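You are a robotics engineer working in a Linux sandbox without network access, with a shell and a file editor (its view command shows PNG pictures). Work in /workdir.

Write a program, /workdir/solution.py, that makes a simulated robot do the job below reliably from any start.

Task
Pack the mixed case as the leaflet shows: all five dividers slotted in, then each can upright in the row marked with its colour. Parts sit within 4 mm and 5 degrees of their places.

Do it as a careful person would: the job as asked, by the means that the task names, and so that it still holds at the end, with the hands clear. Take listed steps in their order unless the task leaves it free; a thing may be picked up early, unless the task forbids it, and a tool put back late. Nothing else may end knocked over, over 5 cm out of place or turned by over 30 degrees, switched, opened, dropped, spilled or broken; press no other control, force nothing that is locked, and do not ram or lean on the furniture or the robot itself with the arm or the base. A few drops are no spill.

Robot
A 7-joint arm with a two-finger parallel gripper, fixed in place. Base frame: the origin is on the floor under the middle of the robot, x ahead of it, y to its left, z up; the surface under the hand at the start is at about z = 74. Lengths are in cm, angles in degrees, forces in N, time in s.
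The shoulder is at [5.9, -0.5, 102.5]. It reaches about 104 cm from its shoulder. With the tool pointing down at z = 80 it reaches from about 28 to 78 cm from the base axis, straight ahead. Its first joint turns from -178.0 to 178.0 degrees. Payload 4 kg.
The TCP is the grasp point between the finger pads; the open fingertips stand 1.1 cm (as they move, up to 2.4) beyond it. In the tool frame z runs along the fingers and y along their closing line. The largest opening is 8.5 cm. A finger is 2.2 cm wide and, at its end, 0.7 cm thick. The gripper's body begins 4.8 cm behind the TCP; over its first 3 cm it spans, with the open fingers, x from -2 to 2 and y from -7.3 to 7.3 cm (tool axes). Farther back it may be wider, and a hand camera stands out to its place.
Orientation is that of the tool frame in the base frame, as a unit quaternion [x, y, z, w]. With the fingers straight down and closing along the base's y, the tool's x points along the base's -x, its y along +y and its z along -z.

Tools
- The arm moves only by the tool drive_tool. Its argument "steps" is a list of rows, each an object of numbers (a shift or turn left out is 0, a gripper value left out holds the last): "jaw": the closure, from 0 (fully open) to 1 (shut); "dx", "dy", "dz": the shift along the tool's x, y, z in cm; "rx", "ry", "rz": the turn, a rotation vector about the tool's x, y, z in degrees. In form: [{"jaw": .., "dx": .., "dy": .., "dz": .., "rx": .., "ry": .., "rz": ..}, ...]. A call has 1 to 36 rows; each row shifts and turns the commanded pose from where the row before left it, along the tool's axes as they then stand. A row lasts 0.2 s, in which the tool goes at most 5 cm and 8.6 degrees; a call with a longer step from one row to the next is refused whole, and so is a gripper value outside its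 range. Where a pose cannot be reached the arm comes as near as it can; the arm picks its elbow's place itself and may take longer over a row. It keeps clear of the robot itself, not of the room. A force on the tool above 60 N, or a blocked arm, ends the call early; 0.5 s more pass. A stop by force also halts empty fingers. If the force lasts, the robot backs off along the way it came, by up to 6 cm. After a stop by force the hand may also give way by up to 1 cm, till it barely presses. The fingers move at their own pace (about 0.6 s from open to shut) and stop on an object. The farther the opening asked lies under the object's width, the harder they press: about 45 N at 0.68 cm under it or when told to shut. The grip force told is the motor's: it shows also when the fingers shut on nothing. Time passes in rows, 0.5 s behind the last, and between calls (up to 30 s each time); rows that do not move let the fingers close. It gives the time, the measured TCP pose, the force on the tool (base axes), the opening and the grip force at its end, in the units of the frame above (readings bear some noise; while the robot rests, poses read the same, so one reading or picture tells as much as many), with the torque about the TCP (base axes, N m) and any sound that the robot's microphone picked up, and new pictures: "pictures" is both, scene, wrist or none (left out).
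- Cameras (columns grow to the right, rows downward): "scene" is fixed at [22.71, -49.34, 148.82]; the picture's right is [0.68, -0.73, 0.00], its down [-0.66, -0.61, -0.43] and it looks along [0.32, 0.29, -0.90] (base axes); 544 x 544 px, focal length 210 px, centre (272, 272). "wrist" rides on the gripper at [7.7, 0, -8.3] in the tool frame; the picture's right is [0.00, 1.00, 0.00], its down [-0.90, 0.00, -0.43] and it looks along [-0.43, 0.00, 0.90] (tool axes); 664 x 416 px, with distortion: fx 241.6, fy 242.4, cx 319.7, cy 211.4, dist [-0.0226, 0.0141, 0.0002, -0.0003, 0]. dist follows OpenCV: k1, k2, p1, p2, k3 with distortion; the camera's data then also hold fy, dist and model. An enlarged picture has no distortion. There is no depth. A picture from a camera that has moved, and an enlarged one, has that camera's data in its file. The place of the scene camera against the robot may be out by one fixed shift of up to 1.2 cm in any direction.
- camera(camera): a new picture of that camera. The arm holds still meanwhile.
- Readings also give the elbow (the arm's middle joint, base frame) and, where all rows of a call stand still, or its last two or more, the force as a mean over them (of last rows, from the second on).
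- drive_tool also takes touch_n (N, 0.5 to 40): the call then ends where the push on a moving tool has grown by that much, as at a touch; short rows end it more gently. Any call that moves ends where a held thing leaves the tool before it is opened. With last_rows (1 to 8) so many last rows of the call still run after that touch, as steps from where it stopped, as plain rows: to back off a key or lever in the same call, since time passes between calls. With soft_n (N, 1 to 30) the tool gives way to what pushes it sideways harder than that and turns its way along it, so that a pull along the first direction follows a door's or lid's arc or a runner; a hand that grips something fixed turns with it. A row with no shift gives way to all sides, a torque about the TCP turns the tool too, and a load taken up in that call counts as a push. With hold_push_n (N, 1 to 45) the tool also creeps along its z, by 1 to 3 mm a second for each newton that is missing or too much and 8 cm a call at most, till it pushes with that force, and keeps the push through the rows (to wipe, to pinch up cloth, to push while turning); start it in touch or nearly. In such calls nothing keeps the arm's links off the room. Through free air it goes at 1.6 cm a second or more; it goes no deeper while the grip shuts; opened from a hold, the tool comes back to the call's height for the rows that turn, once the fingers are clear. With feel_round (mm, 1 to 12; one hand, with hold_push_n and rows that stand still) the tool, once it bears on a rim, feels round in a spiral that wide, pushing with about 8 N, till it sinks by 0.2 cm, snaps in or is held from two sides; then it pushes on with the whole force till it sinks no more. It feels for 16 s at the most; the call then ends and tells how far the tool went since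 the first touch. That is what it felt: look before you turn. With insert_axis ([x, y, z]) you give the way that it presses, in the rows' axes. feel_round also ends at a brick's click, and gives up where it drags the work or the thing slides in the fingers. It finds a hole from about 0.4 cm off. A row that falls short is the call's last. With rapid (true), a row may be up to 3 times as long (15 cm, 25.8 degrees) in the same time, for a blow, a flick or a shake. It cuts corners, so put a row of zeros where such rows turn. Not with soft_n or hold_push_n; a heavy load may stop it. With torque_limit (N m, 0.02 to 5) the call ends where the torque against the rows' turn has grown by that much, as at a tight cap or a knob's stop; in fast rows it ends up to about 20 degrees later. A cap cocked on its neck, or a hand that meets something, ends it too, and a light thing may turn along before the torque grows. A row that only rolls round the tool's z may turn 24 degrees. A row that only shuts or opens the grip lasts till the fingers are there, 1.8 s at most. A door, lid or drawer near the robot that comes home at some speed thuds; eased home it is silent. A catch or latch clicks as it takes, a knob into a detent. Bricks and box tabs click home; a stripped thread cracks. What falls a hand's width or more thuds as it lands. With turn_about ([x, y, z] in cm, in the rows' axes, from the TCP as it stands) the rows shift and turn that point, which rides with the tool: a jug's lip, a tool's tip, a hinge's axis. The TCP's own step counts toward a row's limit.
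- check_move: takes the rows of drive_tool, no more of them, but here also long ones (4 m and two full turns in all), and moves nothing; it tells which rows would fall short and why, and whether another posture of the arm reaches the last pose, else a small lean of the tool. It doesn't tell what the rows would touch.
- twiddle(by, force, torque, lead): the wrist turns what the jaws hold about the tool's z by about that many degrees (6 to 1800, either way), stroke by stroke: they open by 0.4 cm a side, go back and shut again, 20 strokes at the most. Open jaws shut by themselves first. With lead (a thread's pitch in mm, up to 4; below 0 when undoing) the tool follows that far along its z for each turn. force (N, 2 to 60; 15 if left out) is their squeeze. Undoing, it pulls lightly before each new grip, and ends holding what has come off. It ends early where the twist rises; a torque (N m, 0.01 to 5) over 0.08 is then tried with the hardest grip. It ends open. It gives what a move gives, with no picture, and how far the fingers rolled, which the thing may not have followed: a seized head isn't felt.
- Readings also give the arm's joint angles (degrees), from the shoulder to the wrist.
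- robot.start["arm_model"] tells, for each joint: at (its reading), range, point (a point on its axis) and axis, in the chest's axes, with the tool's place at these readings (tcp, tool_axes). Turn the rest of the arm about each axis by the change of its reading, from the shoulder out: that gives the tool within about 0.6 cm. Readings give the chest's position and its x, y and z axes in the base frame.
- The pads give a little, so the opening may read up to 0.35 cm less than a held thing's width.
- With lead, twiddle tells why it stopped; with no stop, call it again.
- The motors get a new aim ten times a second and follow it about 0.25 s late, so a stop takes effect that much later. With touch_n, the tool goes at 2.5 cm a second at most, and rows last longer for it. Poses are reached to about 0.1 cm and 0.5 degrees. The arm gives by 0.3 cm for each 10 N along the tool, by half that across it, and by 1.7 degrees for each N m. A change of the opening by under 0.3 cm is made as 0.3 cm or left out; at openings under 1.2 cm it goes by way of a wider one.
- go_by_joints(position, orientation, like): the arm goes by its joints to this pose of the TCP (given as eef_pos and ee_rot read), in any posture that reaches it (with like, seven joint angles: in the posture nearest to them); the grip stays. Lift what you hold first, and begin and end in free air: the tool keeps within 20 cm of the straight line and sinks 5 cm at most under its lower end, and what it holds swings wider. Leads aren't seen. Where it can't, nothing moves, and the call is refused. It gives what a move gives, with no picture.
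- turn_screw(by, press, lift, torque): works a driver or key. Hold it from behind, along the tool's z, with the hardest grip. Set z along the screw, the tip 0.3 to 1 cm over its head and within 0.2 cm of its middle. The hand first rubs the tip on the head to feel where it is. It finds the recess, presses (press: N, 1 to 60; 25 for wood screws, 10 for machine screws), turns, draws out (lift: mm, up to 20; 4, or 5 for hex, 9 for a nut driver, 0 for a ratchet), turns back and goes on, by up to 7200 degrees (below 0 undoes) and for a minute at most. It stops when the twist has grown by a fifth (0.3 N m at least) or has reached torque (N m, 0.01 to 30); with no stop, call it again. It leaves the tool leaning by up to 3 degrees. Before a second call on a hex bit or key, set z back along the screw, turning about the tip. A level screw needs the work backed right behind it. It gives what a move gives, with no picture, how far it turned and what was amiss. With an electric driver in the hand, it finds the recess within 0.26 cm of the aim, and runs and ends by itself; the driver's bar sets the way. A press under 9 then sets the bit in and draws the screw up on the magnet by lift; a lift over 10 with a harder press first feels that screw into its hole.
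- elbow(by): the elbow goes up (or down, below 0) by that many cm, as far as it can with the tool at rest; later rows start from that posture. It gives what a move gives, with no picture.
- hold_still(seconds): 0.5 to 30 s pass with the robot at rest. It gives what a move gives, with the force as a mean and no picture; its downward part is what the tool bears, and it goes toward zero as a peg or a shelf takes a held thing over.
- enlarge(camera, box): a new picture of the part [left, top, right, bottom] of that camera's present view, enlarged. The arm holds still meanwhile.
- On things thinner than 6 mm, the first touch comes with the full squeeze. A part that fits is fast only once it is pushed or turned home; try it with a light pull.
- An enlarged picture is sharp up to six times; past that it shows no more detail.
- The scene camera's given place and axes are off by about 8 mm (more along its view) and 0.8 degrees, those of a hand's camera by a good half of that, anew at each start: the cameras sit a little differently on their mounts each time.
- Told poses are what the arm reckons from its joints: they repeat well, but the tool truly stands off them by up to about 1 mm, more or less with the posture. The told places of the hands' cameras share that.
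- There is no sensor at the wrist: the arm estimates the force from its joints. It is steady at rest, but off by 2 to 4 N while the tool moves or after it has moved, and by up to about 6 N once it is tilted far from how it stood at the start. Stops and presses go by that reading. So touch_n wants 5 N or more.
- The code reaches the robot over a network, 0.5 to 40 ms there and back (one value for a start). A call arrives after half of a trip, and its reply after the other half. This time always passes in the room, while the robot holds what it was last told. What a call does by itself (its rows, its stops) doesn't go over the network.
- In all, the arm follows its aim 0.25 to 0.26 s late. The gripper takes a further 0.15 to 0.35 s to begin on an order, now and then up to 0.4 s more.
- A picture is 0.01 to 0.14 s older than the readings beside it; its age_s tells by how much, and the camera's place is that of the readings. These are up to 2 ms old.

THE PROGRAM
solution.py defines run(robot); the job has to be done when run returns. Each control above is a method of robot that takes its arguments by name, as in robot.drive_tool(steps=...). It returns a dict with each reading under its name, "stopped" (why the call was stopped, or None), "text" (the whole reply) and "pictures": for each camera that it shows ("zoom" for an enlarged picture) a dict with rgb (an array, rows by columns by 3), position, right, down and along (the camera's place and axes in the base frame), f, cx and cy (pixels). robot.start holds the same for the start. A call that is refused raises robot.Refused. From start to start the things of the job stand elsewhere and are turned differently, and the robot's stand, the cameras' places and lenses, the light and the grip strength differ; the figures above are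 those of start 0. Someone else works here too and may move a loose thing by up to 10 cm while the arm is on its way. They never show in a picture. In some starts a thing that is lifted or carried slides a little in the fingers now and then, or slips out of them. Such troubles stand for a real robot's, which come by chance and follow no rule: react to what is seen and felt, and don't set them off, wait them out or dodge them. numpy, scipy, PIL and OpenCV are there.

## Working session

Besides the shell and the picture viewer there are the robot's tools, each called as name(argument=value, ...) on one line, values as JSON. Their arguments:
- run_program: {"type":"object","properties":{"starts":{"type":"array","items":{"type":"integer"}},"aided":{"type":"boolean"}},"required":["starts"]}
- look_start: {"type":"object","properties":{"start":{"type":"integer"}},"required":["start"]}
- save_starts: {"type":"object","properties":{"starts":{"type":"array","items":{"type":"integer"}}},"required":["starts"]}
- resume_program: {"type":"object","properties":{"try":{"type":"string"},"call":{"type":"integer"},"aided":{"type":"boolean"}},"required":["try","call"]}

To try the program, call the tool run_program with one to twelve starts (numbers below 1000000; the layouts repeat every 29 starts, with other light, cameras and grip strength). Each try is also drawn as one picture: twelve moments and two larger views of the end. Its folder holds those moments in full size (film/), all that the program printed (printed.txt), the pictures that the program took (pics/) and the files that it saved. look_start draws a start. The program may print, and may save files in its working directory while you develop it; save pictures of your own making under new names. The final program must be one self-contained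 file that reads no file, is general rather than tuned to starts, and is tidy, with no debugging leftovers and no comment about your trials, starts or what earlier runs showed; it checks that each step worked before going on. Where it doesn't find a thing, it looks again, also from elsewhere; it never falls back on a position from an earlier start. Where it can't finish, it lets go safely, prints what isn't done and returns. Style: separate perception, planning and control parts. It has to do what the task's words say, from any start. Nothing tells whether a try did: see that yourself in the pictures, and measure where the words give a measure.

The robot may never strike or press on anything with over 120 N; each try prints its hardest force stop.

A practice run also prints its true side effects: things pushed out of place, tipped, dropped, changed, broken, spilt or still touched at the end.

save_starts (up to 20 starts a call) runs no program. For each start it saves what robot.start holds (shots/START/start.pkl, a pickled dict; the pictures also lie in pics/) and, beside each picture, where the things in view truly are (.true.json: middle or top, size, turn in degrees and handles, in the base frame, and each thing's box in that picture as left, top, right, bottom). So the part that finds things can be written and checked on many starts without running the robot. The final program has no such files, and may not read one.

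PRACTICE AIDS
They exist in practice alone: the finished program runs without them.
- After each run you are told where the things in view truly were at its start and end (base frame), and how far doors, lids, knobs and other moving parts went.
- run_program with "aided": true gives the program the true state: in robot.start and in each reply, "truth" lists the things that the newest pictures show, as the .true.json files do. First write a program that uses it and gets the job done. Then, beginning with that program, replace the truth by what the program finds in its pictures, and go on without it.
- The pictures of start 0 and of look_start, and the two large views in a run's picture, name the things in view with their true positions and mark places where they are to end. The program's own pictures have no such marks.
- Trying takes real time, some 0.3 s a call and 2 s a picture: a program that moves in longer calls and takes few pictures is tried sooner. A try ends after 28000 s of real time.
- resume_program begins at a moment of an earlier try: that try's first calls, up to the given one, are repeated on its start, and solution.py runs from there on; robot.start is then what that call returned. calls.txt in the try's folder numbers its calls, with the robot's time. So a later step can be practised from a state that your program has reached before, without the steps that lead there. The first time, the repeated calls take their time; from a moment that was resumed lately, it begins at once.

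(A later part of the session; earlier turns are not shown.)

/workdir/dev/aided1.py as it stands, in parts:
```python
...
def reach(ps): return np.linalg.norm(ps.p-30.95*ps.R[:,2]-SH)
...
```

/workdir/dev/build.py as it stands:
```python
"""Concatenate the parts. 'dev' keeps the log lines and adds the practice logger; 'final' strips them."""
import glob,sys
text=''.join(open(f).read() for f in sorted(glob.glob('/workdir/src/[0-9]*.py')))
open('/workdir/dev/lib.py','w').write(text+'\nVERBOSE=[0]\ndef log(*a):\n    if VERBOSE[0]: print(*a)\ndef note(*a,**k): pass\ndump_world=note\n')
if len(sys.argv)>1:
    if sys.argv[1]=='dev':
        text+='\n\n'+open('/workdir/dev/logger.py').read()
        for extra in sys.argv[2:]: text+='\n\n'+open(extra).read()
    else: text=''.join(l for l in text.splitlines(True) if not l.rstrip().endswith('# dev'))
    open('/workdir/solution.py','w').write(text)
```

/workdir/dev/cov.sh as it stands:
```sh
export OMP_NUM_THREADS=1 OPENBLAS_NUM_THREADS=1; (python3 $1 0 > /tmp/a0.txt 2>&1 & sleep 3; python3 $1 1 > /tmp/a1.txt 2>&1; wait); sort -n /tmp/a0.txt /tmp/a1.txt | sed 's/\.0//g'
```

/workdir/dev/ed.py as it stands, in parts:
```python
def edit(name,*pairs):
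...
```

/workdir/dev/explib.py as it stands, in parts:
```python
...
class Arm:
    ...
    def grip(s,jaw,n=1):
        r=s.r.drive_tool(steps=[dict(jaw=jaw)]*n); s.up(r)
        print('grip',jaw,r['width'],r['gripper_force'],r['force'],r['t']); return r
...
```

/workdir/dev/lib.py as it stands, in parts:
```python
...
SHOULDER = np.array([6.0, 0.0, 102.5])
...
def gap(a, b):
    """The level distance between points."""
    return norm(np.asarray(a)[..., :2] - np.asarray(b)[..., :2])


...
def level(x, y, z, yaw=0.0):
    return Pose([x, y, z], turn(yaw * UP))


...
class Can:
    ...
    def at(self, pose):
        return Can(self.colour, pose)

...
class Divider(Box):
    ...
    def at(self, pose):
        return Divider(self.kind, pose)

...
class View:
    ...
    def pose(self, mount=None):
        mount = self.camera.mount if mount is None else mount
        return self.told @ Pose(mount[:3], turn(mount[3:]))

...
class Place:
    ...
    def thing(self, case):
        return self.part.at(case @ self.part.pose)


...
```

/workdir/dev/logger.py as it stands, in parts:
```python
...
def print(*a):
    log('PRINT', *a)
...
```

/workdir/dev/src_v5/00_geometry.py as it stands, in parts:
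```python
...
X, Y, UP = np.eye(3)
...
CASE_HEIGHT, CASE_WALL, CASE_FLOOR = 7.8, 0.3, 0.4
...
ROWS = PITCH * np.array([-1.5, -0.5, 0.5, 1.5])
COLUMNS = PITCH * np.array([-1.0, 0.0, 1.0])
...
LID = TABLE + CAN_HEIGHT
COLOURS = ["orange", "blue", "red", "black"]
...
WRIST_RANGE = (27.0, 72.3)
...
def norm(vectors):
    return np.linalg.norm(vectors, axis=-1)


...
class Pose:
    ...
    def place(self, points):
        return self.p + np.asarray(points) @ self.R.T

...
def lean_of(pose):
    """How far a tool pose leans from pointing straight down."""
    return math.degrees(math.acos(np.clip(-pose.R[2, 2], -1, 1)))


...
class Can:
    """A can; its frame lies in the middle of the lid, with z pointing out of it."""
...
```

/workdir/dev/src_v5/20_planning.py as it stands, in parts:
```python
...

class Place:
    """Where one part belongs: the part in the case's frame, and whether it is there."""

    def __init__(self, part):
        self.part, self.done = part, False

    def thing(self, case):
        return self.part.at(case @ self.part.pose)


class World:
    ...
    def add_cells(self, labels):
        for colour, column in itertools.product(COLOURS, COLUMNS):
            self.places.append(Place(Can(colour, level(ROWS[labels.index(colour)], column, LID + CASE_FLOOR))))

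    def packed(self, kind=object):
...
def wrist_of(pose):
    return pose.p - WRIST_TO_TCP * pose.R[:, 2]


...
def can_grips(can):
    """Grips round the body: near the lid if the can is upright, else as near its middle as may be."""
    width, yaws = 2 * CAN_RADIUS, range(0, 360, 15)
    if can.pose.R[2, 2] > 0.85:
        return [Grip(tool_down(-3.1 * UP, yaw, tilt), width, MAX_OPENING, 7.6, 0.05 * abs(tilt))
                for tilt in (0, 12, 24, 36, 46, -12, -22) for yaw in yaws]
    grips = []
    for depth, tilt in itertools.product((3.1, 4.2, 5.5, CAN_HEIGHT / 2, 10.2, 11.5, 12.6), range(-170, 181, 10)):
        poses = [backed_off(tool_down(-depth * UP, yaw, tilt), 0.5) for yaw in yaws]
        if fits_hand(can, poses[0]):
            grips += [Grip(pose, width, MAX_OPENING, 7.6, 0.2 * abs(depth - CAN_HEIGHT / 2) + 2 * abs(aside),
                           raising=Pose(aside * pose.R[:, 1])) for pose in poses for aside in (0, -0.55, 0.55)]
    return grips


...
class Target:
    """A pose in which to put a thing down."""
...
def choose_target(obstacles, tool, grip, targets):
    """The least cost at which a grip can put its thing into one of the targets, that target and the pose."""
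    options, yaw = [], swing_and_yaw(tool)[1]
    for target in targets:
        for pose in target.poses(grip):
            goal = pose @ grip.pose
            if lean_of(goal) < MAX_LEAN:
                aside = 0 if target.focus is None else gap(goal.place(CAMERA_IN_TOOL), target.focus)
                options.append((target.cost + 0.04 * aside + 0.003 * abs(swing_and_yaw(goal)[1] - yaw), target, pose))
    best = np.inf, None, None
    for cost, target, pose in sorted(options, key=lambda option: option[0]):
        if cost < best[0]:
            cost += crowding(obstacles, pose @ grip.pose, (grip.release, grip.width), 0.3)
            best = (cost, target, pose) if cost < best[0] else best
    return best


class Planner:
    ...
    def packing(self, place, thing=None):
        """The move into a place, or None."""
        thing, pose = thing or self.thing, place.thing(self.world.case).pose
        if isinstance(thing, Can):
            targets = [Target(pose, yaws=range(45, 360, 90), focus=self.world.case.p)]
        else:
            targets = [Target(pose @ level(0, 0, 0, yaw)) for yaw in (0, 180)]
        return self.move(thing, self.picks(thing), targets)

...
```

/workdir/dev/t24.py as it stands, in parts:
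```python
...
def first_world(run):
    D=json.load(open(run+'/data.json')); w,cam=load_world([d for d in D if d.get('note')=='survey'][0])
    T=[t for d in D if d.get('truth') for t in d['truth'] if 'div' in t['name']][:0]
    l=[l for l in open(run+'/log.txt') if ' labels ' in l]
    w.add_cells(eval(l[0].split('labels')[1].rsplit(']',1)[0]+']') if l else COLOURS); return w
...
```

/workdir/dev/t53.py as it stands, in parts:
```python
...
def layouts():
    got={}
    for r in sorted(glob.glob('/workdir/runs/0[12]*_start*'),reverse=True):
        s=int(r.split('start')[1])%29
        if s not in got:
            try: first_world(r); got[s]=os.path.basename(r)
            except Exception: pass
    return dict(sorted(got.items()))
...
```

```bash
cd /workdir/dev; cat t24.py | head -60; head -30 t53.py; grep -n "WRIST_RANGE" ../src/*.py | cut -c1-170
```

```text
"""Offline: plan the whole job on recorded layouts; grips, leans and the risky length of each carry."""
from data import *
def first_world(run):
    D=json.load(open(run+'/data.json')); w,cam=load_world([d for d in D if d.get('note')=='survey'][0])
    T=[t for d in D if d.get('truth') for t in d['truth'] if 'div' in t['name']][:0]
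    l=[l for l in open(run+'/log.txt') if ' labels ' in l]
    w.add_cells(eval(l[0].split('labels')[1].rsplit(']',1)[0]+']') if l else COLOURS); return w
def job(w,paths=None):
    out=[]; tot=0
    for pl in w.places:
        things=[t for t in w.loose if t.name==pl.part.name]
        things.sort(key=(lambda t:gap(t.middle,w.case.p)) if isinstance(pl.part,Divider) else (lambda t:-gap(t.middle,SHOULDER)))
        m=next(filter(None,(Planner(w,t).packing(pl) for t in things)),None)
        if not m:
            r=next(filter(None,(Planner(w,t).regripping(pl) for t in things)),None)
            if not r: out.append('NONE'); continue
            w.loose.remove(r.thing); t=r.thing.at(r.pose); w.loose.append(t); out.append('RE'); m=Planner(w,t).packing(pl)
        w.loose.remove(m.thing); P=plan_carry(w,Relief(w.solids(),CARRY_MARGIN),m.thing,m.grip,m.pose); pl.done=True
        load=m.grip.pose.local(m.thing.outline); h=np.array([p.place(load)[:,2].min()-TABLE for p in P]); s=norm(np.diff([p.p for p in P],axis=0))
        if paths is not None: paths.append((np.array([p.p for p in P]),h))
        risky=s[h[1:]>8.6].sum(); tot+=risky*isinstance(pl.part,Can)
        out.append('%s%d/%d h%d'%('L%d '%lean_of(m.grip.on(m.thing))*(lean_of(m.grip.on(m.thing))>1),risky,s.sum(),h.max()))
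    return out,tot
if __name__=='__main__':
  for run in sorted(sum([glob.glob('/workdir/runs/'+a) for a in sys.argv[1:]],[])):
    t0=time.time(); out,tot=job(first_world(run)); print(run[14:],'%ds'%(time.time()-t0),round(tot),*out,sep='|')
"""Coverage: a divider that has fallen flat on or beside its rack, over the layouts."""
from t15 import *
import io,contextlib
def layouts():
    got={}
    for r in sorted(glob.glob('/workdir/runs/0[12]*_start*'),reverse=True):
        s=int(r.split('start')[1])%29
        if s not in got:
            try: first_world(r); got[s]=os.path.basename(r)
            except Exception: pass
    return dict(sorted(got.items()))
def world_at(run,n):
    w=first_world('/workdir/runs/'+run)
    for pl in w.places[:n]:
        pl.done=True; w.loose.remove(min([t for t in w.loose if t.name==pl.part.name],key=lambda t:gap(t.middle,w.case.p)))
    return w
def result(w,thing):
    t0=time.time(); out=''
    w.loose.append(thing)
    for k in range(5):
        if thing not in w.strays(): break
        m=Planner(w,thing).recovery()
        if not m: out+='X'; break
        out+='p' if m.way=='push' else 'T%d(%d)'%(m.swivel,lean_of(m.grip.on(m.thing))) if m.swivel else 'g' if m.grip.grazing else 'e' if m.grip.width>1 else 'f'
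        w.loose.remove(thing); thing=settled(thing.at(m.pose),w.case,w.racks); w.loose.append(thing)
    w.loose.remove(thing); return out+'%d'%(time.time()-t0)
if __name__=='__main__':
  part=int(sys.argv[1])
  for s,run in layouts().items():
    if s%2!=part: continue
../src/00_geometry.py:52:WRIST_RANGE = (27.0, 72.3)
../src/20_planning.py:113:    if not WRIST_RANGE[0] + slack <= length <= WRIST_RANGE[1] - min(slack, 0) / 2 or norm(arm[:2]) < 18 + slack:
../src/20_planning.py:125:    excess = norm(arm[:2]) - math.sqrt(max(WRIST_RANGE[1] ** 2 - arm[2] ** 2, 0)) + 0.01
../src/20_planning.py:511:    stretch = norm(wrist_of(pose) + 10 * UP - SHOULDER) - WRIST_RANGE[1]
```

```bash
cd /workdir/dev; cat > t60.py <<'EOF'
"""Coverage: the whole job on layouts that are shifted and jittered."""
from t53 import *
part=int(sys.argv[1]); rng=np.random.default_rng(part)
def moved(w,dx,dy):
    M=level(dx,dy,0)
    w.case=M@w.case@level(0,0,0,rng.normal(0,3))
    for r in w.racks: r.pose=M@r.pose
    w.loose=[t.at(M@t.pose) for t in w.loose]
    if w.leaflet: w.leaflet.pose=M@w.leaflet.pose
    w.footprints=w.footprints+[dx,dy]
    return w
for s,run in layouts().items():
    if s%2!=part: continue
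    row=[]
    w=first_world('/workdir/runs/'+run); x0=w.case.p[0]
    near=min(gap(p.thing(w.case).pose.p,SHOULDER) for p in w.places[5:])
    for dx,dy in ((-1.5,rng.uniform(-3,3)),(-3,rng.uniform(-3,3)),(2.5,rng.uniform(-3,3))):
        w=moved(first_world('/workdir/runs/'+run),dx,dy)
        out,_=job(w); k=-1; txt=''
        for o in out:
            if o=='RE': txt+='r'; continue
            k+=1
            if o=='NONE': txt+=' X%d%s'%(k,w.places[k].thing(w.case).pose.p[:2].round())
        row.append(txt or '.')
    print(s,'near %.1f'%near,*row,sep=' | ',flush=True)
EOF
time sh cov.sh t60.py
```

```text
Still running in the background as job /tmp/bash_jobs.1000/cdf03c87b6dd (pid 9842).
```

```bash
cat /tmp/a0.txt /tmp/a1.txt | sort -n; uptime
```

```text
0 | near 32.2 | rr | rr | rr
1 | near 32.4 | . | . | r
2 | near 34.3 | . | . | r
3 | near 24.8 | . | . | r
4 | near 30.6 | . | . | .
5 | near 40.5 | . | . | r X15[71.  2.] X16[70.  9.]
6 | near 28.9 | . | . | .
7 | near 27.1 | r | r | r
8 | near 34.6 | r | r | r
9 | near 37.7 | r | r | r
10 | near 27.9 | . | . | .
12 | near 32.8 | . | . | .
14 | near 28.1 | rr | rr | rr
16 | near 21.3 |  X7[26. -4.]rr |  X7[24.  0.] X10[25. -7.]r | rr
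18 | near 36.3 | r | r | r
 14:15:40 up 17:17,  0 users,  load average: 1.29, 1.73, 1.40
```

```bash
cat /tmp/a1.txt; kill -- -$(cat /tmp/bash_jobs.1000/cdf03c87b6dd/pid); cd /workdir/dev; cat > t61.py <<'EOF'
from t53 import *
import cProfile,pstats
L=layouts()
for s in (5,11):
    w=first_world('/workdir/runs/'+L[s]); print(s,w.case.p,w.case.yaw,[p.thing(w.case).pose.p[:2].round().tolist() for p in w.places[5:]])
w=first_world('/workdir/runs/'+L[11])
pr=cProfile.Profile(); pr.enable(); print(job(w)[0]); pr.disable(); pstats.Stats(pr).sort_stats('cumtime').print_stats(18)
EOF
python3 t61.py | cut -c1-200
```

```text
1 | near 32.4 | . | . | r
3 | near 24.8 | . | . | r
5 | near 40.5 | . | . | r X15[71.  2.] X16[70.  9.]
7 | near 27.1 | r | r | r
9 | near 37.7 | r | r | r
5 [57.22  2.69  0.  ] 4.2552949268919225 [[47.0, -5.0], [46.0, 2.0], [46.0, 9.0], [54.0, -5.0], [54.0, 2.0], [53.0, 10.0], [61.0, -4.0], [61.0, 3.0], [60.0, 10.0], [69.0, -4.0], [68.0, 3.0], [67.0, 11
11 [54.72 -0.1   0.  ] -179.64518612458693 [[44.0, 7.0], [44.0, -0.0], [44.0, -7.0], [51.0, 7.0], [51.0, -0.0], [51.0, -7.0], [58.0, 7.0], [58.0, -0.0], [58.0, -7.0], [65.0, 7.0], [66.0, -0.0], [66.0,
['12/16 h11', '19/25 h11', '20/27 h11', '23/33 h11', '17/35 h11', 'L12 14/51 h13', '36/65 h20', '44/83 h20', '14/34 h13', '31/49 h20', '43/73 h20', '28/59 h13', '21/31 h13', '13/57 h13', 'L12 30/74 h1
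         7279743 function calls (7279621 primitive calls) in 33.036 seconds

   Ordered by: cumulative time
   List reduced from 469 to 18 due to restriction <18>

   ncalls  tottime  percall  cumtime  percall filename:lineno(function)
        1    0.006    0.006   33.038   33.038 /workdir/dev/t24.py:8(job)
       86    0.178    0.002   26.033    0.303 /workdir/dev/lib.py:1288(plan_carry)
       18    0.000    0.000   25.517    1.418 {built-in method builtins.next}
       24    0.002    0.000   25.114    1.046 /workdir/dev/lib.py:1587(packing)
       28    0.019    0.001   24.407    0.872 /workdir/dev/lib.py:1567(move)
      172    1.268    0.007   23.724    0.138 /workdir/dev/lib.py:1265(safest_route)
       36    0.001    0.000   21.522    0.598 /workdir/dev/t24.py:13(<genexpr>)
      432    9.110    0.021   21.125    0.049 /workdir/dev/lib.py:1209(lowest)
     2512    4.510    0.002   11.383    0.005 /workdir/dev/lib.py:1205(cells)
     7683    0.072    0.000    4.642    0.001 /workdir/dev/lib.py:1509(crowding)
     3888    0.005    0.000    4.180    0.001 {method 'clip' of 'numpy.ndarray' objects}
        2    0.000    0.000    3.994    1.997 /workdir/dev/t24.py:15(<genexpr>)
        1    0.000    0.000    3.959    3.959 /workdir/dev/lib.py:1596(regripping)
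        1    0.000    0.000    3.849    3.849 /workdir/dev/lib.py:1578(first_of)
      923    0.025    0.000    3.477    0.004 /workdir/dev/lib.py:1522(choose_target)
```

```bash
cd /workdir/dev; cat > tmp_e.py <<'EOF'
from ed import edit
edit('00_geometry.py',('WRIST_RANGE = (27.0, 72.3)','WRIST_RANGE = (25.7, 72.3)'))
edit('20_planning.py',
('''        for colour, column in itertools.product(COLOURS, COLUMNS):
            self.places.append(Place(Can(colour, level(ROWS[labels.index(colour)], column, LID + CASE_FLOOR))))
''','''        """Add the cans' places row by row, each row from the end that is harder to reach."""
        for colour in COLOURS:
            cells = [level(ROWS[labels.index(colour)], column, LID + CASE_FLOOR) for column in COLUMNS]
            strains = [abs(gap(self.case.place(cell.p), SHOULDER) - EASY_REACH) for cell in cells]
            self.places += [Place(Can(colour, cell)) for cell in (cells if strains[0] > strains[-1] else cells[::-1])]
'''),
('''class Place:''','''EASY_REACH = 42.0


class Place:'''),
('for tilt in (0, 12, 24, 36, 46, -12, -22) for yaw in yaws]','for tilt in (0, 7, 13, 24, 36, 46, -7, -13, -22) for yaw in yaws]'),
('''(grip.release, grip.width), 0.3)
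            best =''','''(grip.release, grip.width), 0.15)
            best ='''),
('''            targets = [Target(pose, yaws=range(45, 360, 90), focus=self.world.case.p)]
''','''            targets = [Target(pose, cost, range(first, 360, 90), self.world.case.p)
                       for first, cost in ((45, 0.0), (35, 1.5), (55, 1.5), (0, 2.0))]
'''),
('''    stretch = norm(wrist_of(pose) + 10 * UP - SHOULDER) - WRIST_RANGE[1]
    return 2 * max(0.0, 1.2 - room) + 0.4 * max(0.0, stretch) + 0.06 * max(0.0, lean_of(pose) - 46)
''','''    stretch = norm(wrist_of(pose) + 10 * UP - SHOULDER) - WRIST_RANGE[1]
    fold = WRIST_RANGE[0] + 1.5 - norm(wrist_of(pose) - SHOULDER)
    return (2 * max(0.0, 1.2 - room) + 6 * max(0.0, 0.35 - room) + 0.4 * max(0.0, stretch, 2 * fold)
            + 0.06 * max(0.0, lean_of(pose) - 46))
'''))
EOF
python3 tmp_e.py; cd ..; python3 dev/build.py; cd dev; cat > t60.py <<'EOF'
"""Coverage: the whole job on layouts that are shifted and jittered."""
from t53 import *
part=int(sys.argv[1]); rng=np.random.default_rng(part)
def moved(run,dx,dy):
    w=first_world('/workdir/runs/'+run); labels=[None]*4
    for p in w.places[5:]: labels[int(np.argmin(abs(ROWS-p.part.pose.p[0])))]=p.part.colour
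    M=level(dx,dy,0)
    w.case=M@w.case@level(0,0,0,rng.normal(0,3))
    for r in w.racks: r.pose=M@r.pose
    w.loose=[t.at(M@t.pose) for t in w.loose]
    if w.leaflet: w.leaflet.pose=M@w.leaflet.pose
    w.footprints=w.footprints+[dx,dy]
    del w.places[5:]; w.add_cells(labels)
    return w
L=layouts()
for s,dx in ([(16,0),(16,-1.5),(16,-3),(3,-5),(7,-7),(14,-6)],[(5,2.5),(5,5),(11,6),(9,6),(13,8)])[part]:
    t0=time.time(); w=moved(L[s],dx,rng.uniform(-3,3))
    r=[gap(p.thing(w.case).pose.p,SHOULDER) for p in w.places[5:]]
    out,_=job(w); k=-1; txt=''
    for o in out:
        if o=='RE': txt+=' r'; continue
        k+=1
        if o=='NONE': txt+=' X%d%s'%(k,w.places[k].thing(w.case).pose.p[:2].round())
        elif o[0]=='L': txt+=' %d:%s'%(k,o.split()[0])
    print(s,dx,'range %.1f %.1f'%(min(r),max(r)),'%ds'%(time.time()-t0),txt,sep=' | ',flush=True)
EOF
time timeout 560 sh cov.sh t60.py
```

```text
3 | -5 | range 19.5 44.5 | 38s |  3:L15 5:L7 14:L13
5 | 2.5 | range 43 65.4 | 52s |  1:L15 5:L13 14:L13 15:L7 16:L7
5 | 5 | range 45.4 67.4 | 37s |  1:L15 5:L13 8:L7 11:L7 14:L23 15:L7 16:L7
7 | -7 | range 20.4 36.8 | 36s |  1:L15 4:L15 8:L7 11:L13 14:L7
9 | 6 | range 43.5 59.5 | 25s |  5:L13 8:L13 11:L36 12:L13 14:L13 15:L13
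11 | 6 | range 43.9 66.2 | 48s |  5:L23 8:L13 11:L13 12:L7 14:L13 15:L13 r 16:L13
13 | 8 | range 43.9 68.1 | 25s |  4:L15 5:L23 6:L13 11:L23 14:L23 15:L13 16:L13
14 | -6 | range 21.9 42.4 | 28s |  1:L15 14:L23 15:L21
16 | -1.5 | range 20.2 43.4 | 30s |  1:L15 4:L15 5:L7 11:L7 r 13:L7 14:L23 15:L7
16 | -3 | range 18 39.6 | 32s |  1:L15 4:L15 5:L13 8:L7 11:L23 14:L13
16 | 0 | range 21.3 42.6 | 33s |  1:L15 4:L15 5:L7 11:L7 r 13:L21 14:L13 15:L7
real	3m20.142s
user	5m42.454s
sys	0m40.127s
```

```bash
cd /workdir; python3 dev/build.py dev
```

```text
(no output)
```

run_program(starts=[74,87,88,89,90,91,92,93,94,95,96], aided=true)

```text
start 74: the program ran to its end; ended at 830 s after 400 calls; force stops 0; side effects: none; picture: runs/024_start74/film.png
truly, at the start (base frame, cm): can case middle [35.0, -12.1, 77.9], turned -87.0 degrees; long divider middle [38.4, 11.7, 78.3], turned 0.0 degrees; long divider middle [38.4, 8.3, 78.3], turned 0.0 degrees; short divider middle [44.9, -33.0, 78.3], turned 2.0 degrees; short divider middle [45.0, -36.4, 78.3], turned 2.0 degrees; short divider middle [45.1, -39.8, 78.3], turned 2.0 degrees; pale ale can middle [40.0, 41.1, 81.8], turned -153.0 degrees; pale ale can middle [39.2, 29.4, 81.8], turned 104.0 degrees; pale ale can middle [57.1, 31.1, 81.8], turned 81.0 degrees; lager can middle [29.8, 19.8, 81.8], turned -85.0 degrees; lager can middle [58.2, -7.6, 81.8], turned 23.0 degrees; lager can middle [52.9, 19.5, 81.8], turned -109.0 degrees; red ale can middle [27.9, -48.3, 81.8], turned -58.0 degrees; red ale can middle [28.5, -66.6, 81.8], turned -92.0 degrees; red ale can middle [54.4, -69.6, 81.8], turned 166.0 degrees; stout can middle [39.4, -49.3, 81.8], turned 29.0 degrees
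truly, at the end (base frame, cm): can case middle [34.8, -12.5, 77.9], turned -87.0 degrees; long divider middle [31.2, -12.7, 77.9], turned -87.0 degrees; long divider middle [38.3, -12.3, 77.9], turned -87.0 degrees; short divider middle [34.8, -12.5, 77.9], turned 3.0 degrees; short divider middle [35.2, -19.7, 77.9], turned 3.0 degrees; short divider middle [34.4, -5.3, 77.9], turned 3.0 degrees; pale ale can middle [34.1, -1.8, 82.2], turned -150.0 degrees; pale ale can middle [41.3, -1.4, 82.2], turned 62.0 degrees; pale ale can middle [26.9, -2.2, 82.2], turned 114.0 degrees; lager can middle [41.6, -8.5, 82.2], turned -82.0 degrees; lager can middle [27.4, -9.4, 82.2], turned 25.0 degrees; lager can middle [34.6, -9.0, 82.2], turned -105.0 degrees; red ale can middle [34.9, -16.3, 82.2], turned -54.0 degrees; red ale can middle [27.8, -16.6, 82.2], turned -14.0 degrees; red ale can middle [42.3, -15.8, 82.2], turned 95.0 degrees; stout can middle [35.5, -23.2, 82.2], turned 32.0 degrees

start 87: the program ran to its end; ended at 731 s after 348 calls; force stops 0; side effects: none; picture: runs/024_start87/film.png
truly, at the start (base frame, cm): can case middle [45.8, -11.0, 77.9], turned -88.0 degrees; long divider middle [42.7, 12.1, 78.3], turned -2.0 degrees; long divider middle [42.6, 8.7, 78.3], turned -2.0 degrees; short divider middle [46.0, -31.6, 78.3], turned 4.0 degrees; short divider middle [46.3, -35.0, 78.3], turned 4.0 degrees; short divider middle [46.5, -38.4, 78.3], turned 4.0 degrees; pale ale can middle [42.1, 32.5, 81.8], turned -33.0 degrees; pale ale can middle [66.2, 19.3, 81.8], turned 133.0 degrees; pale ale can middle [55.0, 44.0, 81.8], turned 104.0 degrees; lager can middle [32.7, 20.7, 81.8], turned -129.0 degrees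; lager can middle [53.8, 23.2, 81.8], turned -99.0 degrees; lager can middle [64.1, 1.2, 81.8], turned -39.0 degrees; red ale can middle [38.7, -49.2, 81.8], turned -92.0 degrees; red ale can middle [51.4, -47.4, 81.8], turned 177.0 degrees; red ale can middle [72.2, -50.4, 81.8], turned -111.0 degrees; stout can middle [36.1, -63.7, 81.8], turned -2.0 degrees
truly, at the end (base frame, cm): can case middle [45.5, -11.1, 77.9], turned -88.0 degrees; long divider middle [41.9, -11.3, 77.9], turned -88.0 degrees; long divider middle [49.0, -11.0, 77.9], turned -88.0 degrees; short divider middle [45.4, -11.1, 77.9], turned 2.0 degrees; short divider middle [45.7, -18.3, 77.9], turned 2.0 degrees; short divider middle [45.2, -3.9, 77.9], turned -178.0 degrees; pale ale can middle [52.1, -0.2, 82.2], turned -75.0 degrees; pale ale can middle [45.0, -0.3, 82.2], turned 135.0 degrees; pale ale can middle [37.9, -0.6, 82.2], turned 121.0 degrees; lager can middle [52.4, -7.3, 82.2], turned -126.0 degrees; lager can middle [45.1, -7.6, 82.2], turned -96.0 degrees; lager can middle [38.0, -7.7, 82.2], turned -37.0 degrees; red ale can middle [38.3, -14.9, 82.2], turned -90.0 degrees; red ale can middle [45.5, -14.6, 82.2], turned 179.0 degrees; red ale can middle [52.6, -14.3, 82.2], turned -55.0 degrees; stout can middle [38.8, -22.1, 82.2], turned -30.0 degrees

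start 88: the program ran to its end; ended at 938 s after 482 calls; force stops 0; side effects: none; picture: runs/024_start88/film.png
truly, at the start (base frame, cm): can case middle [50.1, -6.1, 77.9], turned -172.0 degrees; long divider middle [49.7, 16.2, 78.3], turned -14.0 degrees; long divider middle [48.9, 12.9, 78.3], turned -14.0 degrees; short divider middle [45.5, -22.5, 78.3], turned -1.0 degrees; short divider middle [45.4, -25.9, 78.3], turned -1.0 degrees; short divider middle [45.4, -29.3, 78.3], turned -1.0 degrees; pale ale can middle [34.2, 40.8, 81.8], turned -102.0 degrees; pale ale can middle [44.2, 42.7, 81.8], turned 125.0 degrees; pale ale can middle [58.4, 43.7, 81.8], turned 39.0 degrees; lager can middle [34.9, 30.3, 81.8], turned -117.0 degrees; lager can middle [50.3, 31.5, 81.8], turned -84.0 degrees; lager can middle [71.6, 25.6, 81.8], turned 155.0 degrees; red ale can middle [32.5, -45.0, 81.8], turned 21.0 degrees; red ale can middle [45.8, -37.0, 81.8], turned -112.0 degrees; red ale can middle [67.4, -35.8, 81.8], turned 4.0 degrees; stout can middle [34.7, -56.2, 81.8], turned 164.0 degrees
truly, at the end (base frame, cm): can case middle [50.1, -5.0, 77.9], turned -175.0 degrees; long divider middle [49.9, -1.5, 77.9], turned 5.0 degrees; long divider middle [50.5, -8.6, 77.9], turned 5.0 degrees; short divider middle [50.2, -5.1, 77.9], turned -85.0 degrees; short divider middle [50.2, -30.3, 78.3], turned 6.0 degrees; short divider middle [50.5, -29.0, 79.9], turned 6.0 degrees; pale ale can middle [34.2, 40.8, 81.8], turned -102.0 degrees; pale ale can middle [44.2, 42.7, 81.8], turned 125.0 degrees; pale ale can middle [58.4, 43.7, 81.8], turned 39.0 degrees; lager can middle [34.9, 30.3, 81.8], turned -117.0 degrees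; lager can middle [50.3, 31.5, 81.8], turned -84.0 degrees; lager can middle [71.6, 25.6, 81.8], turned 155.0 degrees; red ale can middle [32.5, -45.0, 81.8], turned 21.0 degrees; red ale can middle [45.8, -39.1, 81.8], turned -113.0 degrees; red ale can middle [67.4, -35.8, 81.8], turned 4.0 degrees; stout can middle [34.7, -56.2, 81.8], turned 164.0 degrees

start 89: the program ran to its end; ended at 711 s after 355 calls; force stops 0; side effects: none; picture: runs/024_start89/film.png
truly, at the start (base frame, cm): can case middle [47.4, -12.0, 77.9], turned -91.0 degrees; long divider middle [57.0, 13.1, 78.3], turned 5.0 degrees; long divider middle [57.3, 9.7, 78.3], turned 5.0 degrees; short divider middle [45.2, -33.1, 78.3], turned -1.0 degrees; short divider middle [45.1, -36.5, 78.3], turned -1.0 degrees; short divider middle [45.1, -39.9, 78.3], turned -1.0 degrees; pale ale can middle [50.9, 35.6, 81.8], turned -105.0 degrees; pale ale can middle [38.0, 35.6, 81.8], turned 60.0 degrees; pale ale can middle [69.8, 24.2, 81.8], turned -95.0 degrees; lager can middle [38.8, 23.6, 81.8], turned -39.0 degrees; lager can middle [58.8, 21.3, 81.8], turned -113.0 degrees; lager can middle [65.5, -12.3, 81.8], turned 155.0 degrees; red ale can middle [39.0, -49.0, 81.8], turned -70.0 degrees; red ale can middle [49.1, -47.4, 81.8], turned -108.0 degrees; red ale can middle [70.0, -24.2, 81.8], turned 151.0 degrees; stout can middle [38.6, -62.8, 81.8], turned 161.0 degrees
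truly, at the end (base frame, cm): can case middle [47.4, -12.2, 77.9], turned -91.0 degrees; long divider middle [43.8, -12.2, 77.9], turned 89.0 degrees; long divider middle [51.0, -12.3, 77.9], turned 89.0 degrees; short divider middle [47.4, -12.2, 77.9], turned -1.0 degrees; short divider middle [47.2, -19.4, 77.9], turned -1.0 degrees; short divider middle [47.5, -5.0, 77.9], turned -1.0 degrees; pale ale can middle [47.7, -1.3, 82.2], turned -106.0 degrees; pale ale can middle [54.9, -1.5, 82.2], turned 14.0 degrees; pale ale can middle [40.3, -1.3, 82.2], turned -96.0 degrees; lager can middle [40.4, -8.6, 82.2], turned -40.0 degrees; lager can middle [47.3, -8.6, 82.2], turned -115.0 degrees; lager can middle [54.5, -8.7, 82.2], turned 154.0 degrees; red ale can middle [40.3, -15.6, 82.2], turned -71.0 degrees; red ale can middle [47.2, -16.0, 82.2], turned -94.0 degrees; red ale can middle [54.5, -16.0, 82.2], turned 150.0 degrees; stout can middle [39.9, -22.9, 82.2], turned -125.0 degrees

start 90: the program ran to its end; ended at 811 s after 383 calls; force stops 0; side effects: none; picture: runs/024_start90/film.png
truly, at the start (base frame, cm): can case middle [42.2, -7.2, 77.9], turned 4.0 degrees; long divider middle [49.8, 14.6, 78.3], turned 0.0 degrees; long divider middle [49.8, 11.2, 78.3], turned 0.0 degrees; short divider middle [42.0, -27.6, 78.3], turned 1.0 degrees; short divider middle [42.0, -31.0, 78.3], turned 1.0 degrees; short divider middle [42.1, -34.4, 78.3], turned 1.0 degrees; pale ale can middle [26.9, 42.9, 81.8], turned 57.0 degrees; pale ale can middle [44.1, 42.9, 81.8], turned 2.0 degrees; pale ale can middle [57.7, 35.3, 81.8], turned -43.0 degrees; lager can middle [28.4, 33.0, 81.8], turned -85.0 degrees; lager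 can middle [45.8, 29.0, 81.8], turned -4.0 degrees; lager can middle [57.4, 24.0, 81.8], turned 32.0 degrees; red ale can middle [27.7, -43.8, 81.8], turned -68.0 degrees; red ale can middle [42.0, -44.3, 81.8], turned -133.0 degrees; red ale can middle [60.0, -32.2, 81.8], turned 43.0 degrees; stout can middle [32.9, -54.3, 81.8], turned 172.0 degrees
truly, at the end (base frame, cm): can case middle [41.8, -7.0, 77.9], turned 4.0 degrees; long divider middle [41.5, -3.4, 77.9], turned 4.0 degrees; long divider middle [42.0, -10.6, 77.9], turned 4.0 degrees; short divider middle [41.7, -7.0, 77.9], turned -86.0 degrees; short divider middle [34.5, -7.6, 77.9], turned -86.0 degrees; short divider middle [48.9, -6.4, 77.9], turned -86.0 degrees; pale ale can middle [31.4, -15.1, 82.2], turned 62.0 degrees; pale ale can middle [30.9, -7.9, 82.2], turned 6.0 degrees; pale ale can middle [30.5, -0.5, 82.2], turned -26.0 degrees; lager can middle [38.5, -14.3, 82.2], turned -80.0 degrees; lager can middle [38.1, -7.3, 82.2], turned 0.0 degrees; lager can middle [37.5, -0.1, 82.2], turned 6.0 degrees; red ale can middle [45.7, -13.9, 82.2], turned -64.0 degrees; red ale can middle [45.2, -6.7, 82.2], turned -128.0 degrees; red ale can middle [44.8, 0.5, 82.2], turned 48.0 degrees; stout can middle [51.9, 1.1, 82.2], turned 176.0 degrees

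start 91: the program ran to its end; ended at 746 s after 362 calls; force stops 0; side effects: none; picture: runs/024_start91/film.png
truly, at the start (base frame, cm): can case middle [44.0, 2.6, 77.9], turned -95.0 degrees; long divider middle [44.5, 29.8, 78.3], turned 5.0 degrees; long divider middle [44.8, 26.5, 78.3], turned 5.0 degrees; short divider middle [45.5, -17.4, 78.3], turned 0.0 degrees; short divider middle [45.5, -20.8, 78.3], turned 0.0 degrees; short divider middle [45.5, -24.2, 78.3], turned 0.0 degrees; pale ale can middle [34.1, 51.9, 81.8], turned -123.0 degrees; pale ale can middle [46.3, 49.5, 81.8], turned -19.0 degrees; pale ale can middle [76.2, 41.7, 81.8], turned 16.0 degrees; lager can middle [30.6, 37.2, 81.8], turned 149.0 degrees; lager can middle [44.8, 39.3, 81.8], turned 97.0 degrees; lager can middle [65.2, 29.9, 81.8], turned 75.0 degrees; red ale can middle [33.7, -31.9, 81.8], turned -159.0 degrees; red ale can middle [63.9, -10.3, 81.8], turned 109.0 degrees; red ale can middle [66.9, -26.0, 81.8], turned -28.0 degrees; stout can middle [34.2, -43.3, 81.8], turned -74.0 degrees
truly, at the end (base frame, cm): can case middle [43.9, 2.5, 77.9], turned -95.0 degrees; long divider middle [40.2, 2.8, 77.9], turned 85.0 degrees; long divider middle [47.4, 2.2, 77.9], turned 85.0 degrees; short divider middle [43.9, 2.5, 77.9], turned -4.0 degrees; short divider middle [43.3, -4.7, 77.9], turned -4.0 degrees; short divider middle [44.5, 9.6, 77.9], turned -4.0 degrees; pale ale can middle [51.7, 12.5, 82.2], turned -131.0 degrees; pale ale can middle [44.7, 13.2, 82.2], turned -23.0 degrees; pale ale can middle [37.5, 13.9, 82.2], turned -64.0 degrees; lager can middle [51.2, 5.7, 82.2], turned 169.0 degrees; lager can middle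 [44.0, 6.1, 82.2], turned 93.0 degrees; lager can middle [36.9, 6.5, 82.2], turned 67.0 degrees; red ale can middle [50.9, -1.7, 82.2], turned -119.0 degrees; red ale can middle [43.4, -0.9, 82.2], turned 105.0 degrees; red ale can middle [36.3, -0.6, 82.2], turned -33.0 degrees; stout can middle [50.0, -8.6, 82.2], turned -79.0 degrees

start 92: the program ran to its end; ended at 775 s after 345 calls; force stops 0; side effects: none; picture: runs/024_start92/film.png
truly, at the start (base frame, cm): can case middle [57.2, 2.7, 77.9], turned -176.0 degrees; long divider middle [54.7, 22.0, 78.3], turned -1.0 degrees; long divider middle [54.6, 18.6, 78.3], turned -1.0 degrees; short divider middle [53.2, -15.3, 78.3], turned 1.0 degrees; short divider middle [53.2, -18.7, 78.3], turned 1.0 degrees; short divider middle [53.3, -22.1, 78.3], turned 1.0 degrees; pale ale can middle [39.5, 46.1, 81.8], turned -112.0 degrees; pale ale can middle [51.5, 40.7, 81.8], turned 110.0 degrees; pale ale can middle [65.8, 42.2, 81.8], turned -164.0 degrees; lager can middle [39.5, 31.7, 81.8], turned 8.0 degrees; lager can middle [50.6, 30.4, 81.8], turned -120.0 degrees; lager can middle [64.9, 30.7, 81.8], turned 158.0 degrees; red ale can middle [35.5, -35.0, 81.8], turned 163.0 degrees; red ale can middle [45.1, -36.3, 81.8], turned -3.0 degrees; red ale can middle [70.0, -18.4, 81.8], turned 69.0 degrees; stout can middle [37.6, -45.3, 81.8], turned 77.0 degrees
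truly, at the end (base frame, cm): can case middle [57.0, 2.8, 77.9], turned -176.0 degrees; long divider middle [56.8, 6.4, 77.9], turned 4.0 degrees; long divider middle [57.3, -0.8, 77.9], turned 4.0 degrees; short divider middle [57.0, 2.8, 77.9], turned -86.0 degrees; short divider middle [49.8, 2.2, 77.9], turned -86.0 degrees; short divider middle [64.2, 3.4, 77.9], turned -86.0 degrees; pale ale can middle [67.3, 10.6, 82.2], turned -105.0 degrees; pale ale can middle [67.9, 3.7, 82.2], turned 114.0 degrees; pale ale can middle [68.3, -3.7, 82.2], turned -160.0 degrees; lager can middle [60.1, 10.2, 82.2], turned 13.0 degrees; lager can middle [60.8, 3.0, 82.2], turned -116.0 degrees; lager can middle [61.1, -4.2, 82.2], turned 163.0 degrees; red ale can middle [52.8, 9.7, 82.2], turned 167.0 degrees; red ale can middle [53.3, 2.4, 82.2], turned 1.0 degrees; red ale can middle [54.0, -4.6, 82.2], turned 74.0 degrees; stout can middle [46.7, -5.1, 82.2], turned 81.0 degrees

start 93: the program ran to its end; ended at 740 s after 355 calls; force stops 0; side effects: none; picture: runs/024_start93/film.png
truly, at the start (base frame, cm): can case middle [41.8, -2.3, 77.9], turned -92.0 degrees; long divider middle [46.2, 20.9, 78.3], turned 1.0 degrees; long divider middle [46.3, 17.5, 78.3], turned 1.0 degrees; short divider middle [49.8, -25.0, 78.3], turned -2.0 degrees; short divider middle [49.7, -28.4, 78.3], turned -2.0 degrees; short divider middle [49.6, -31.8, 78.3], turned -2.0 degrees; pale ale can middle [35.2, 52.3, 81.8], turned 58.0 degrees; pale ale can middle [36.6, 40.5, 81.8], turned 89.0 degrees; pale ale can middle [58.9, 41.3, 81.8], turned 43.0 degrees; lager can middle [38.2, 29.5, 81.8], turned -107.0 degrees; lager can middle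 [54.1, 31.2, 81.8], turned -83.0 degrees; lager can middle [62.4, 4.3, 81.8], turned 94.0 degrees; red ale can middle [37.3, -43.1, 81.8], turned -80.0 degrees; red ale can middle [60.1, -47.4, 81.8], turned 70.0 degrees; red ale can middle [68.1, -29.9, 81.8], turned -151.0 degrees; stout can middle [37.4, -57.0, 81.8], turned 12.0 degrees
truly, at the end (base frame, cm): can case middle [41.4, -1.6, 77.9], turned -92.0 degrees; long divider middle [37.8, -1.5, 77.9], turned 88.0 degrees; long divider middle [45.0, -1.7, 77.9], turned 88.0 degrees; short divider middle [41.4, -1.5, 77.9], turned -2.0 degrees; short divider middle [41.2, -8.7, 77.9], turned -2.0 degrees; short divider middle [41.7, 5.6, 77.9], turned -2.0 degrees; pale ale can middle [41.6, 9.3, 82.2], turned 56.0 degrees; pale ale can middle [49.0, 9.0, 82.2], turned 87.0 degrees; pale ale can middle [34.7, 9.5, 82.2], turned 56.0 degrees; lager can middle [48.8, 1.7, 82.2], turned -109.0 degrees; lager can middle [34.2, 2.2, 82.2], turned -85.0 degrees; lager can middle [41.5, 2.1, 82.2], turned 92.0 degrees; red ale can middle [48.5, -5.3, 82.2], turned -82.0 degrees; red ale can middle [34.0, -4.8, 82.2], turned 143.0 degrees; red ale can middle [41.2, -5.0, 82.2], turned -153.0 degrees; stout can middle [33.7, -12.2, 82.2], turned 10.0 degrees

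start 94: the program ran to its end; ended at 741 s after 352 calls; force stops 0; side effects: none; picture: runs/024_start94/film.png
truly, at the start (base frame, cm): can case middle [40.3, -3.1, 77.9], turned -88.0 degrees; long divider middle [44.7, 22.2, 78.3], turned -11.0 degrees; long divider middle [44.0, 18.9, 78.3], turned -11.0 degrees; short divider middle [45.5, -22.4, 78.3], turned 0.0 degrees; short divider middle [45.5, -25.8, 78.3], turned 0.0 degrees; short divider middle [45.5, -29.2, 78.3], turned 0.0 degrees; pale ale can middle [34.9, 46.2, 81.8], turned 67.0 degrees; pale ale can middle [45.7, 40.0, 81.8], turned 109.0 degrees; pale ale can middle [58.1, 46.4, 81.8], turned -148.0 degrees; lager can middle [33.4, 34.6, 81.8], turned -125.0 degrees; lager can middle [67.6, 28.8, 81.8], turned 116.0 degrees; lager can middle [60.2, 2.5, 81.8], turned -148.0 degrees; red ale can middle [31.3, -38.0, 81.8], turned 94.0 degrees; red ale can middle [48.5, -37.5, 81.8], turned -118.0 degrees; red ale can middle [75.8, -39.0, 81.8], turned -121.0 degrees; stout can middle [31.8, -56.6, 81.8], turned -137.0 degrees
truly, at the end (base frame, cm): can case middle [40.2, -2.9, 77.9], turned -89.0 degrees; long divider middle [36.6, -3.0, 77.9], turned -89.0 degrees; long divider middle [43.8, -2.8, 77.9], turned -89.0 degrees; short divider middle [40.2, -2.8, 77.9], turned 1.0 degrees; short divider middle [40.4, -10.1, 77.9], turned 1.0 degrees; short divider middle [40.0, 4.3, 77.9], turned 1.0 degrees; pale ale can middle [47.1, 8.1, 82.2], turned 69.0 degrees; pale ale can middle [39.9, 8.0, 82.2], turned 110.0 degrees; pale ale can middle [32.8, 7.7, 82.2], turned -102.0 degrees; lager can middle [47.3, 1.0, 82.2], turned -124.0 degrees; lager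 can middle [32.8, 0.6, 82.2], turned 117.0 degrees; lager can middle [40.2, 0.8, 82.2], turned -147.0 degrees; red ale can middle [47.4, -6.2, 82.2], turned 96.0 degrees; red ale can middle [40.2, -6.4, 82.2], turned -117.0 degrees; red ale can middle [33.2, -6.5, 82.2], turned -50.0 degrees; stout can middle [47.7, -13.6, 82.2], turned -135.0 degrees

start 95: the program ran to its end; ended at 799 s after 394 calls; force stops 0; side effects: none; picture: runs/024_start95/film.png
truly, at the start (base frame, cm): can case middle [48.4, -2.1, 77.9], turned -83.0 degrees; long divider middle [50.5, 21.9, 78.3], turned 0.0 degrees; long divider middle [50.5, 18.5, 78.3], turned 0.0 degrees; short divider middle [51.0, -23.8, 78.3], turned -11.0 degrees; short divider middle [50.4, -27.1, 78.3], turned -11.0 degrees; short divider middle [49.8, -30.4, 78.3], turned -11.0 degrees; pale ale can middle [39.7, 40.3, 81.8], turned 77.0 degrees; pale ale can middle [50.0, 40.5, 81.8], turned -45.0 degrees; pale ale can middle [62.0, 36.4, 81.8], turned -155.0 degrees; lager can middle [50.4, 53.5, 81.8], turned -120.0 degrees; lager can middle [41.3, 29.6, 81.8], turned -101.0 degrees; lager can middle [67.7, 5.0, 81.8], turned 4.0 degrees; red ale can middle [39.7, -39.7, 81.8], turned -74.0 degrees; red ale can middle [51.5, -42.1, 81.8], turned -120.0 degrees; red ale can middle [66.3, -35.4, 81.8], turned -174.0 degrees; stout can middle [38.6, -59.1, 81.8], turned -173.0 degrees
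truly, at the end (base frame, cm): can case middle [48.1, -1.7, 77.9], turned -83.0 degrees; long divider middle [44.5, -2.2, 77.9], turned -83.0 degrees; long divider middle [51.6, -1.2, 77.9], turned -83.0 degrees; short divider middle [48.1, -1.7, 77.9], turned 7.0 degrees; short divider middle [49.0, -8.8, 77.9], turned 7.0 degrees; short divider middle [47.2, 5.5, 77.9], turned 7.0 degrees; pale ale can middle [53.7, 10.0, 82.2], turned 51.0 degrees; pale ale can middle [46.6, 9.1, 82.2], turned -38.0 degrees; pale ale can middle [39.4, 8.1, 82.2], turned -133.0 degrees; lager can middle [40.3, 1.0, 82.2], turned -112.0 degrees; lager can middle [54.7, 2.9, 82.2], turned -93.0 degrees; lager can middle [47.7, 2.1, 82.2], turned 12.0 degrees; red ale can middle [41.3, -6.2, 82.2], turned -65.0 degrees; red ale can middle [48.5, -5.1, 82.2], turned -113.0 degrees; red ale can middle [55.6, -4.3, 82.2], turned -147.0 degrees; stout can middle [42.2, -13.2, 82.2], turned 179.0 degrees

start 96: the program ran to its end; ended at 725 s after 352 calls; force stops 0; side effects: none; picture: runs/024_start96/film.png
truly, at the start (base frame, cm): can case middle [50.6, -7.0, 77.9], turned -94.0 degrees; long divider middle [46.8, 16.6, 78.3], turned 1.0 degrees; long divider middle [46.9, 13.2, 78.3], turned 1.0 degrees; short divider middle [49.7, -29.5, 78.3], turned -15.0 degrees; short divider middle [48.8, -32.8, 78.3], turned -15.0 degrees; short divider middle [47.9, -36.1, 78.3], turned -15.0 degrees; pale ale can middle [40.5, 47.1, 81.8], turned 109.0 degrees; pale ale can middle [61.7, 39.7, 81.8], turned -62.0 degrees; pale ale can middle [49.6, 36.5, 81.8], turned 103.0 degrees; lager can middle [40.1, 27.1, 81.8], turned 12.0 degrees; lager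 can middle [52.7, 25.1, 81.8], turned -98.0 degrees; lager can middle [71.6, 19.4, 81.8], turned -169.0 degrees; red ale can middle [37.9, -47.1, 81.8], turned 162.0 degrees; red ale can middle [69.0, -27.5, 81.8], turned 58.0 degrees; red ale can middle [73.1, -44.7, 81.8], turned -57.0 degrees; stout can middle [34.7, -59.2, 81.8], turned -174.0 degrees
truly, at the end (base frame, cm): can case middle [50.7, -7.1, 77.9], turned -94.0 degrees; long divider middle [47.1, -6.9, 77.9], turned 86.0 degrees; long divider middle [54.4, -7.4, 77.9], turned 86.0 degrees; short divider middle [50.7, -7.1, 77.9], turned -4.0 degrees; short divider middle [50.2, -14.3, 77.9], turned -4.0 degrees; short divider middle [51.2, 0.1, 77.9], turned -4.0 degrees; pale ale can middle [51.4, 3.7, 82.2], turned 104.0 degrees; pale ale can middle [58.8, 3.0, 82.2], turned -66.0 degrees; pale ale can middle [44.3, 4.0, 82.2], turned 99.0 degrees; lager can middle [43.9, -3.1, 82.2], turned 8.0 degrees; lager can middle [51.0, -3.6, 82.2], turned -102.0 degrees; lager can middle [58.2, -4.0, 82.2], turned -173.0 degrees; red ale can middle [43.2, -10.3, 82.2], turned 158.0 degrees; red ale can middle [50.6, -10.9, 82.2], turned 53.0 degrees; red ale can middle [57.8, -11.4, 82.2], turned 59.0 degrees; stout can middle [42.8, -17.3, 82.2], turned -179.0 degrees
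```

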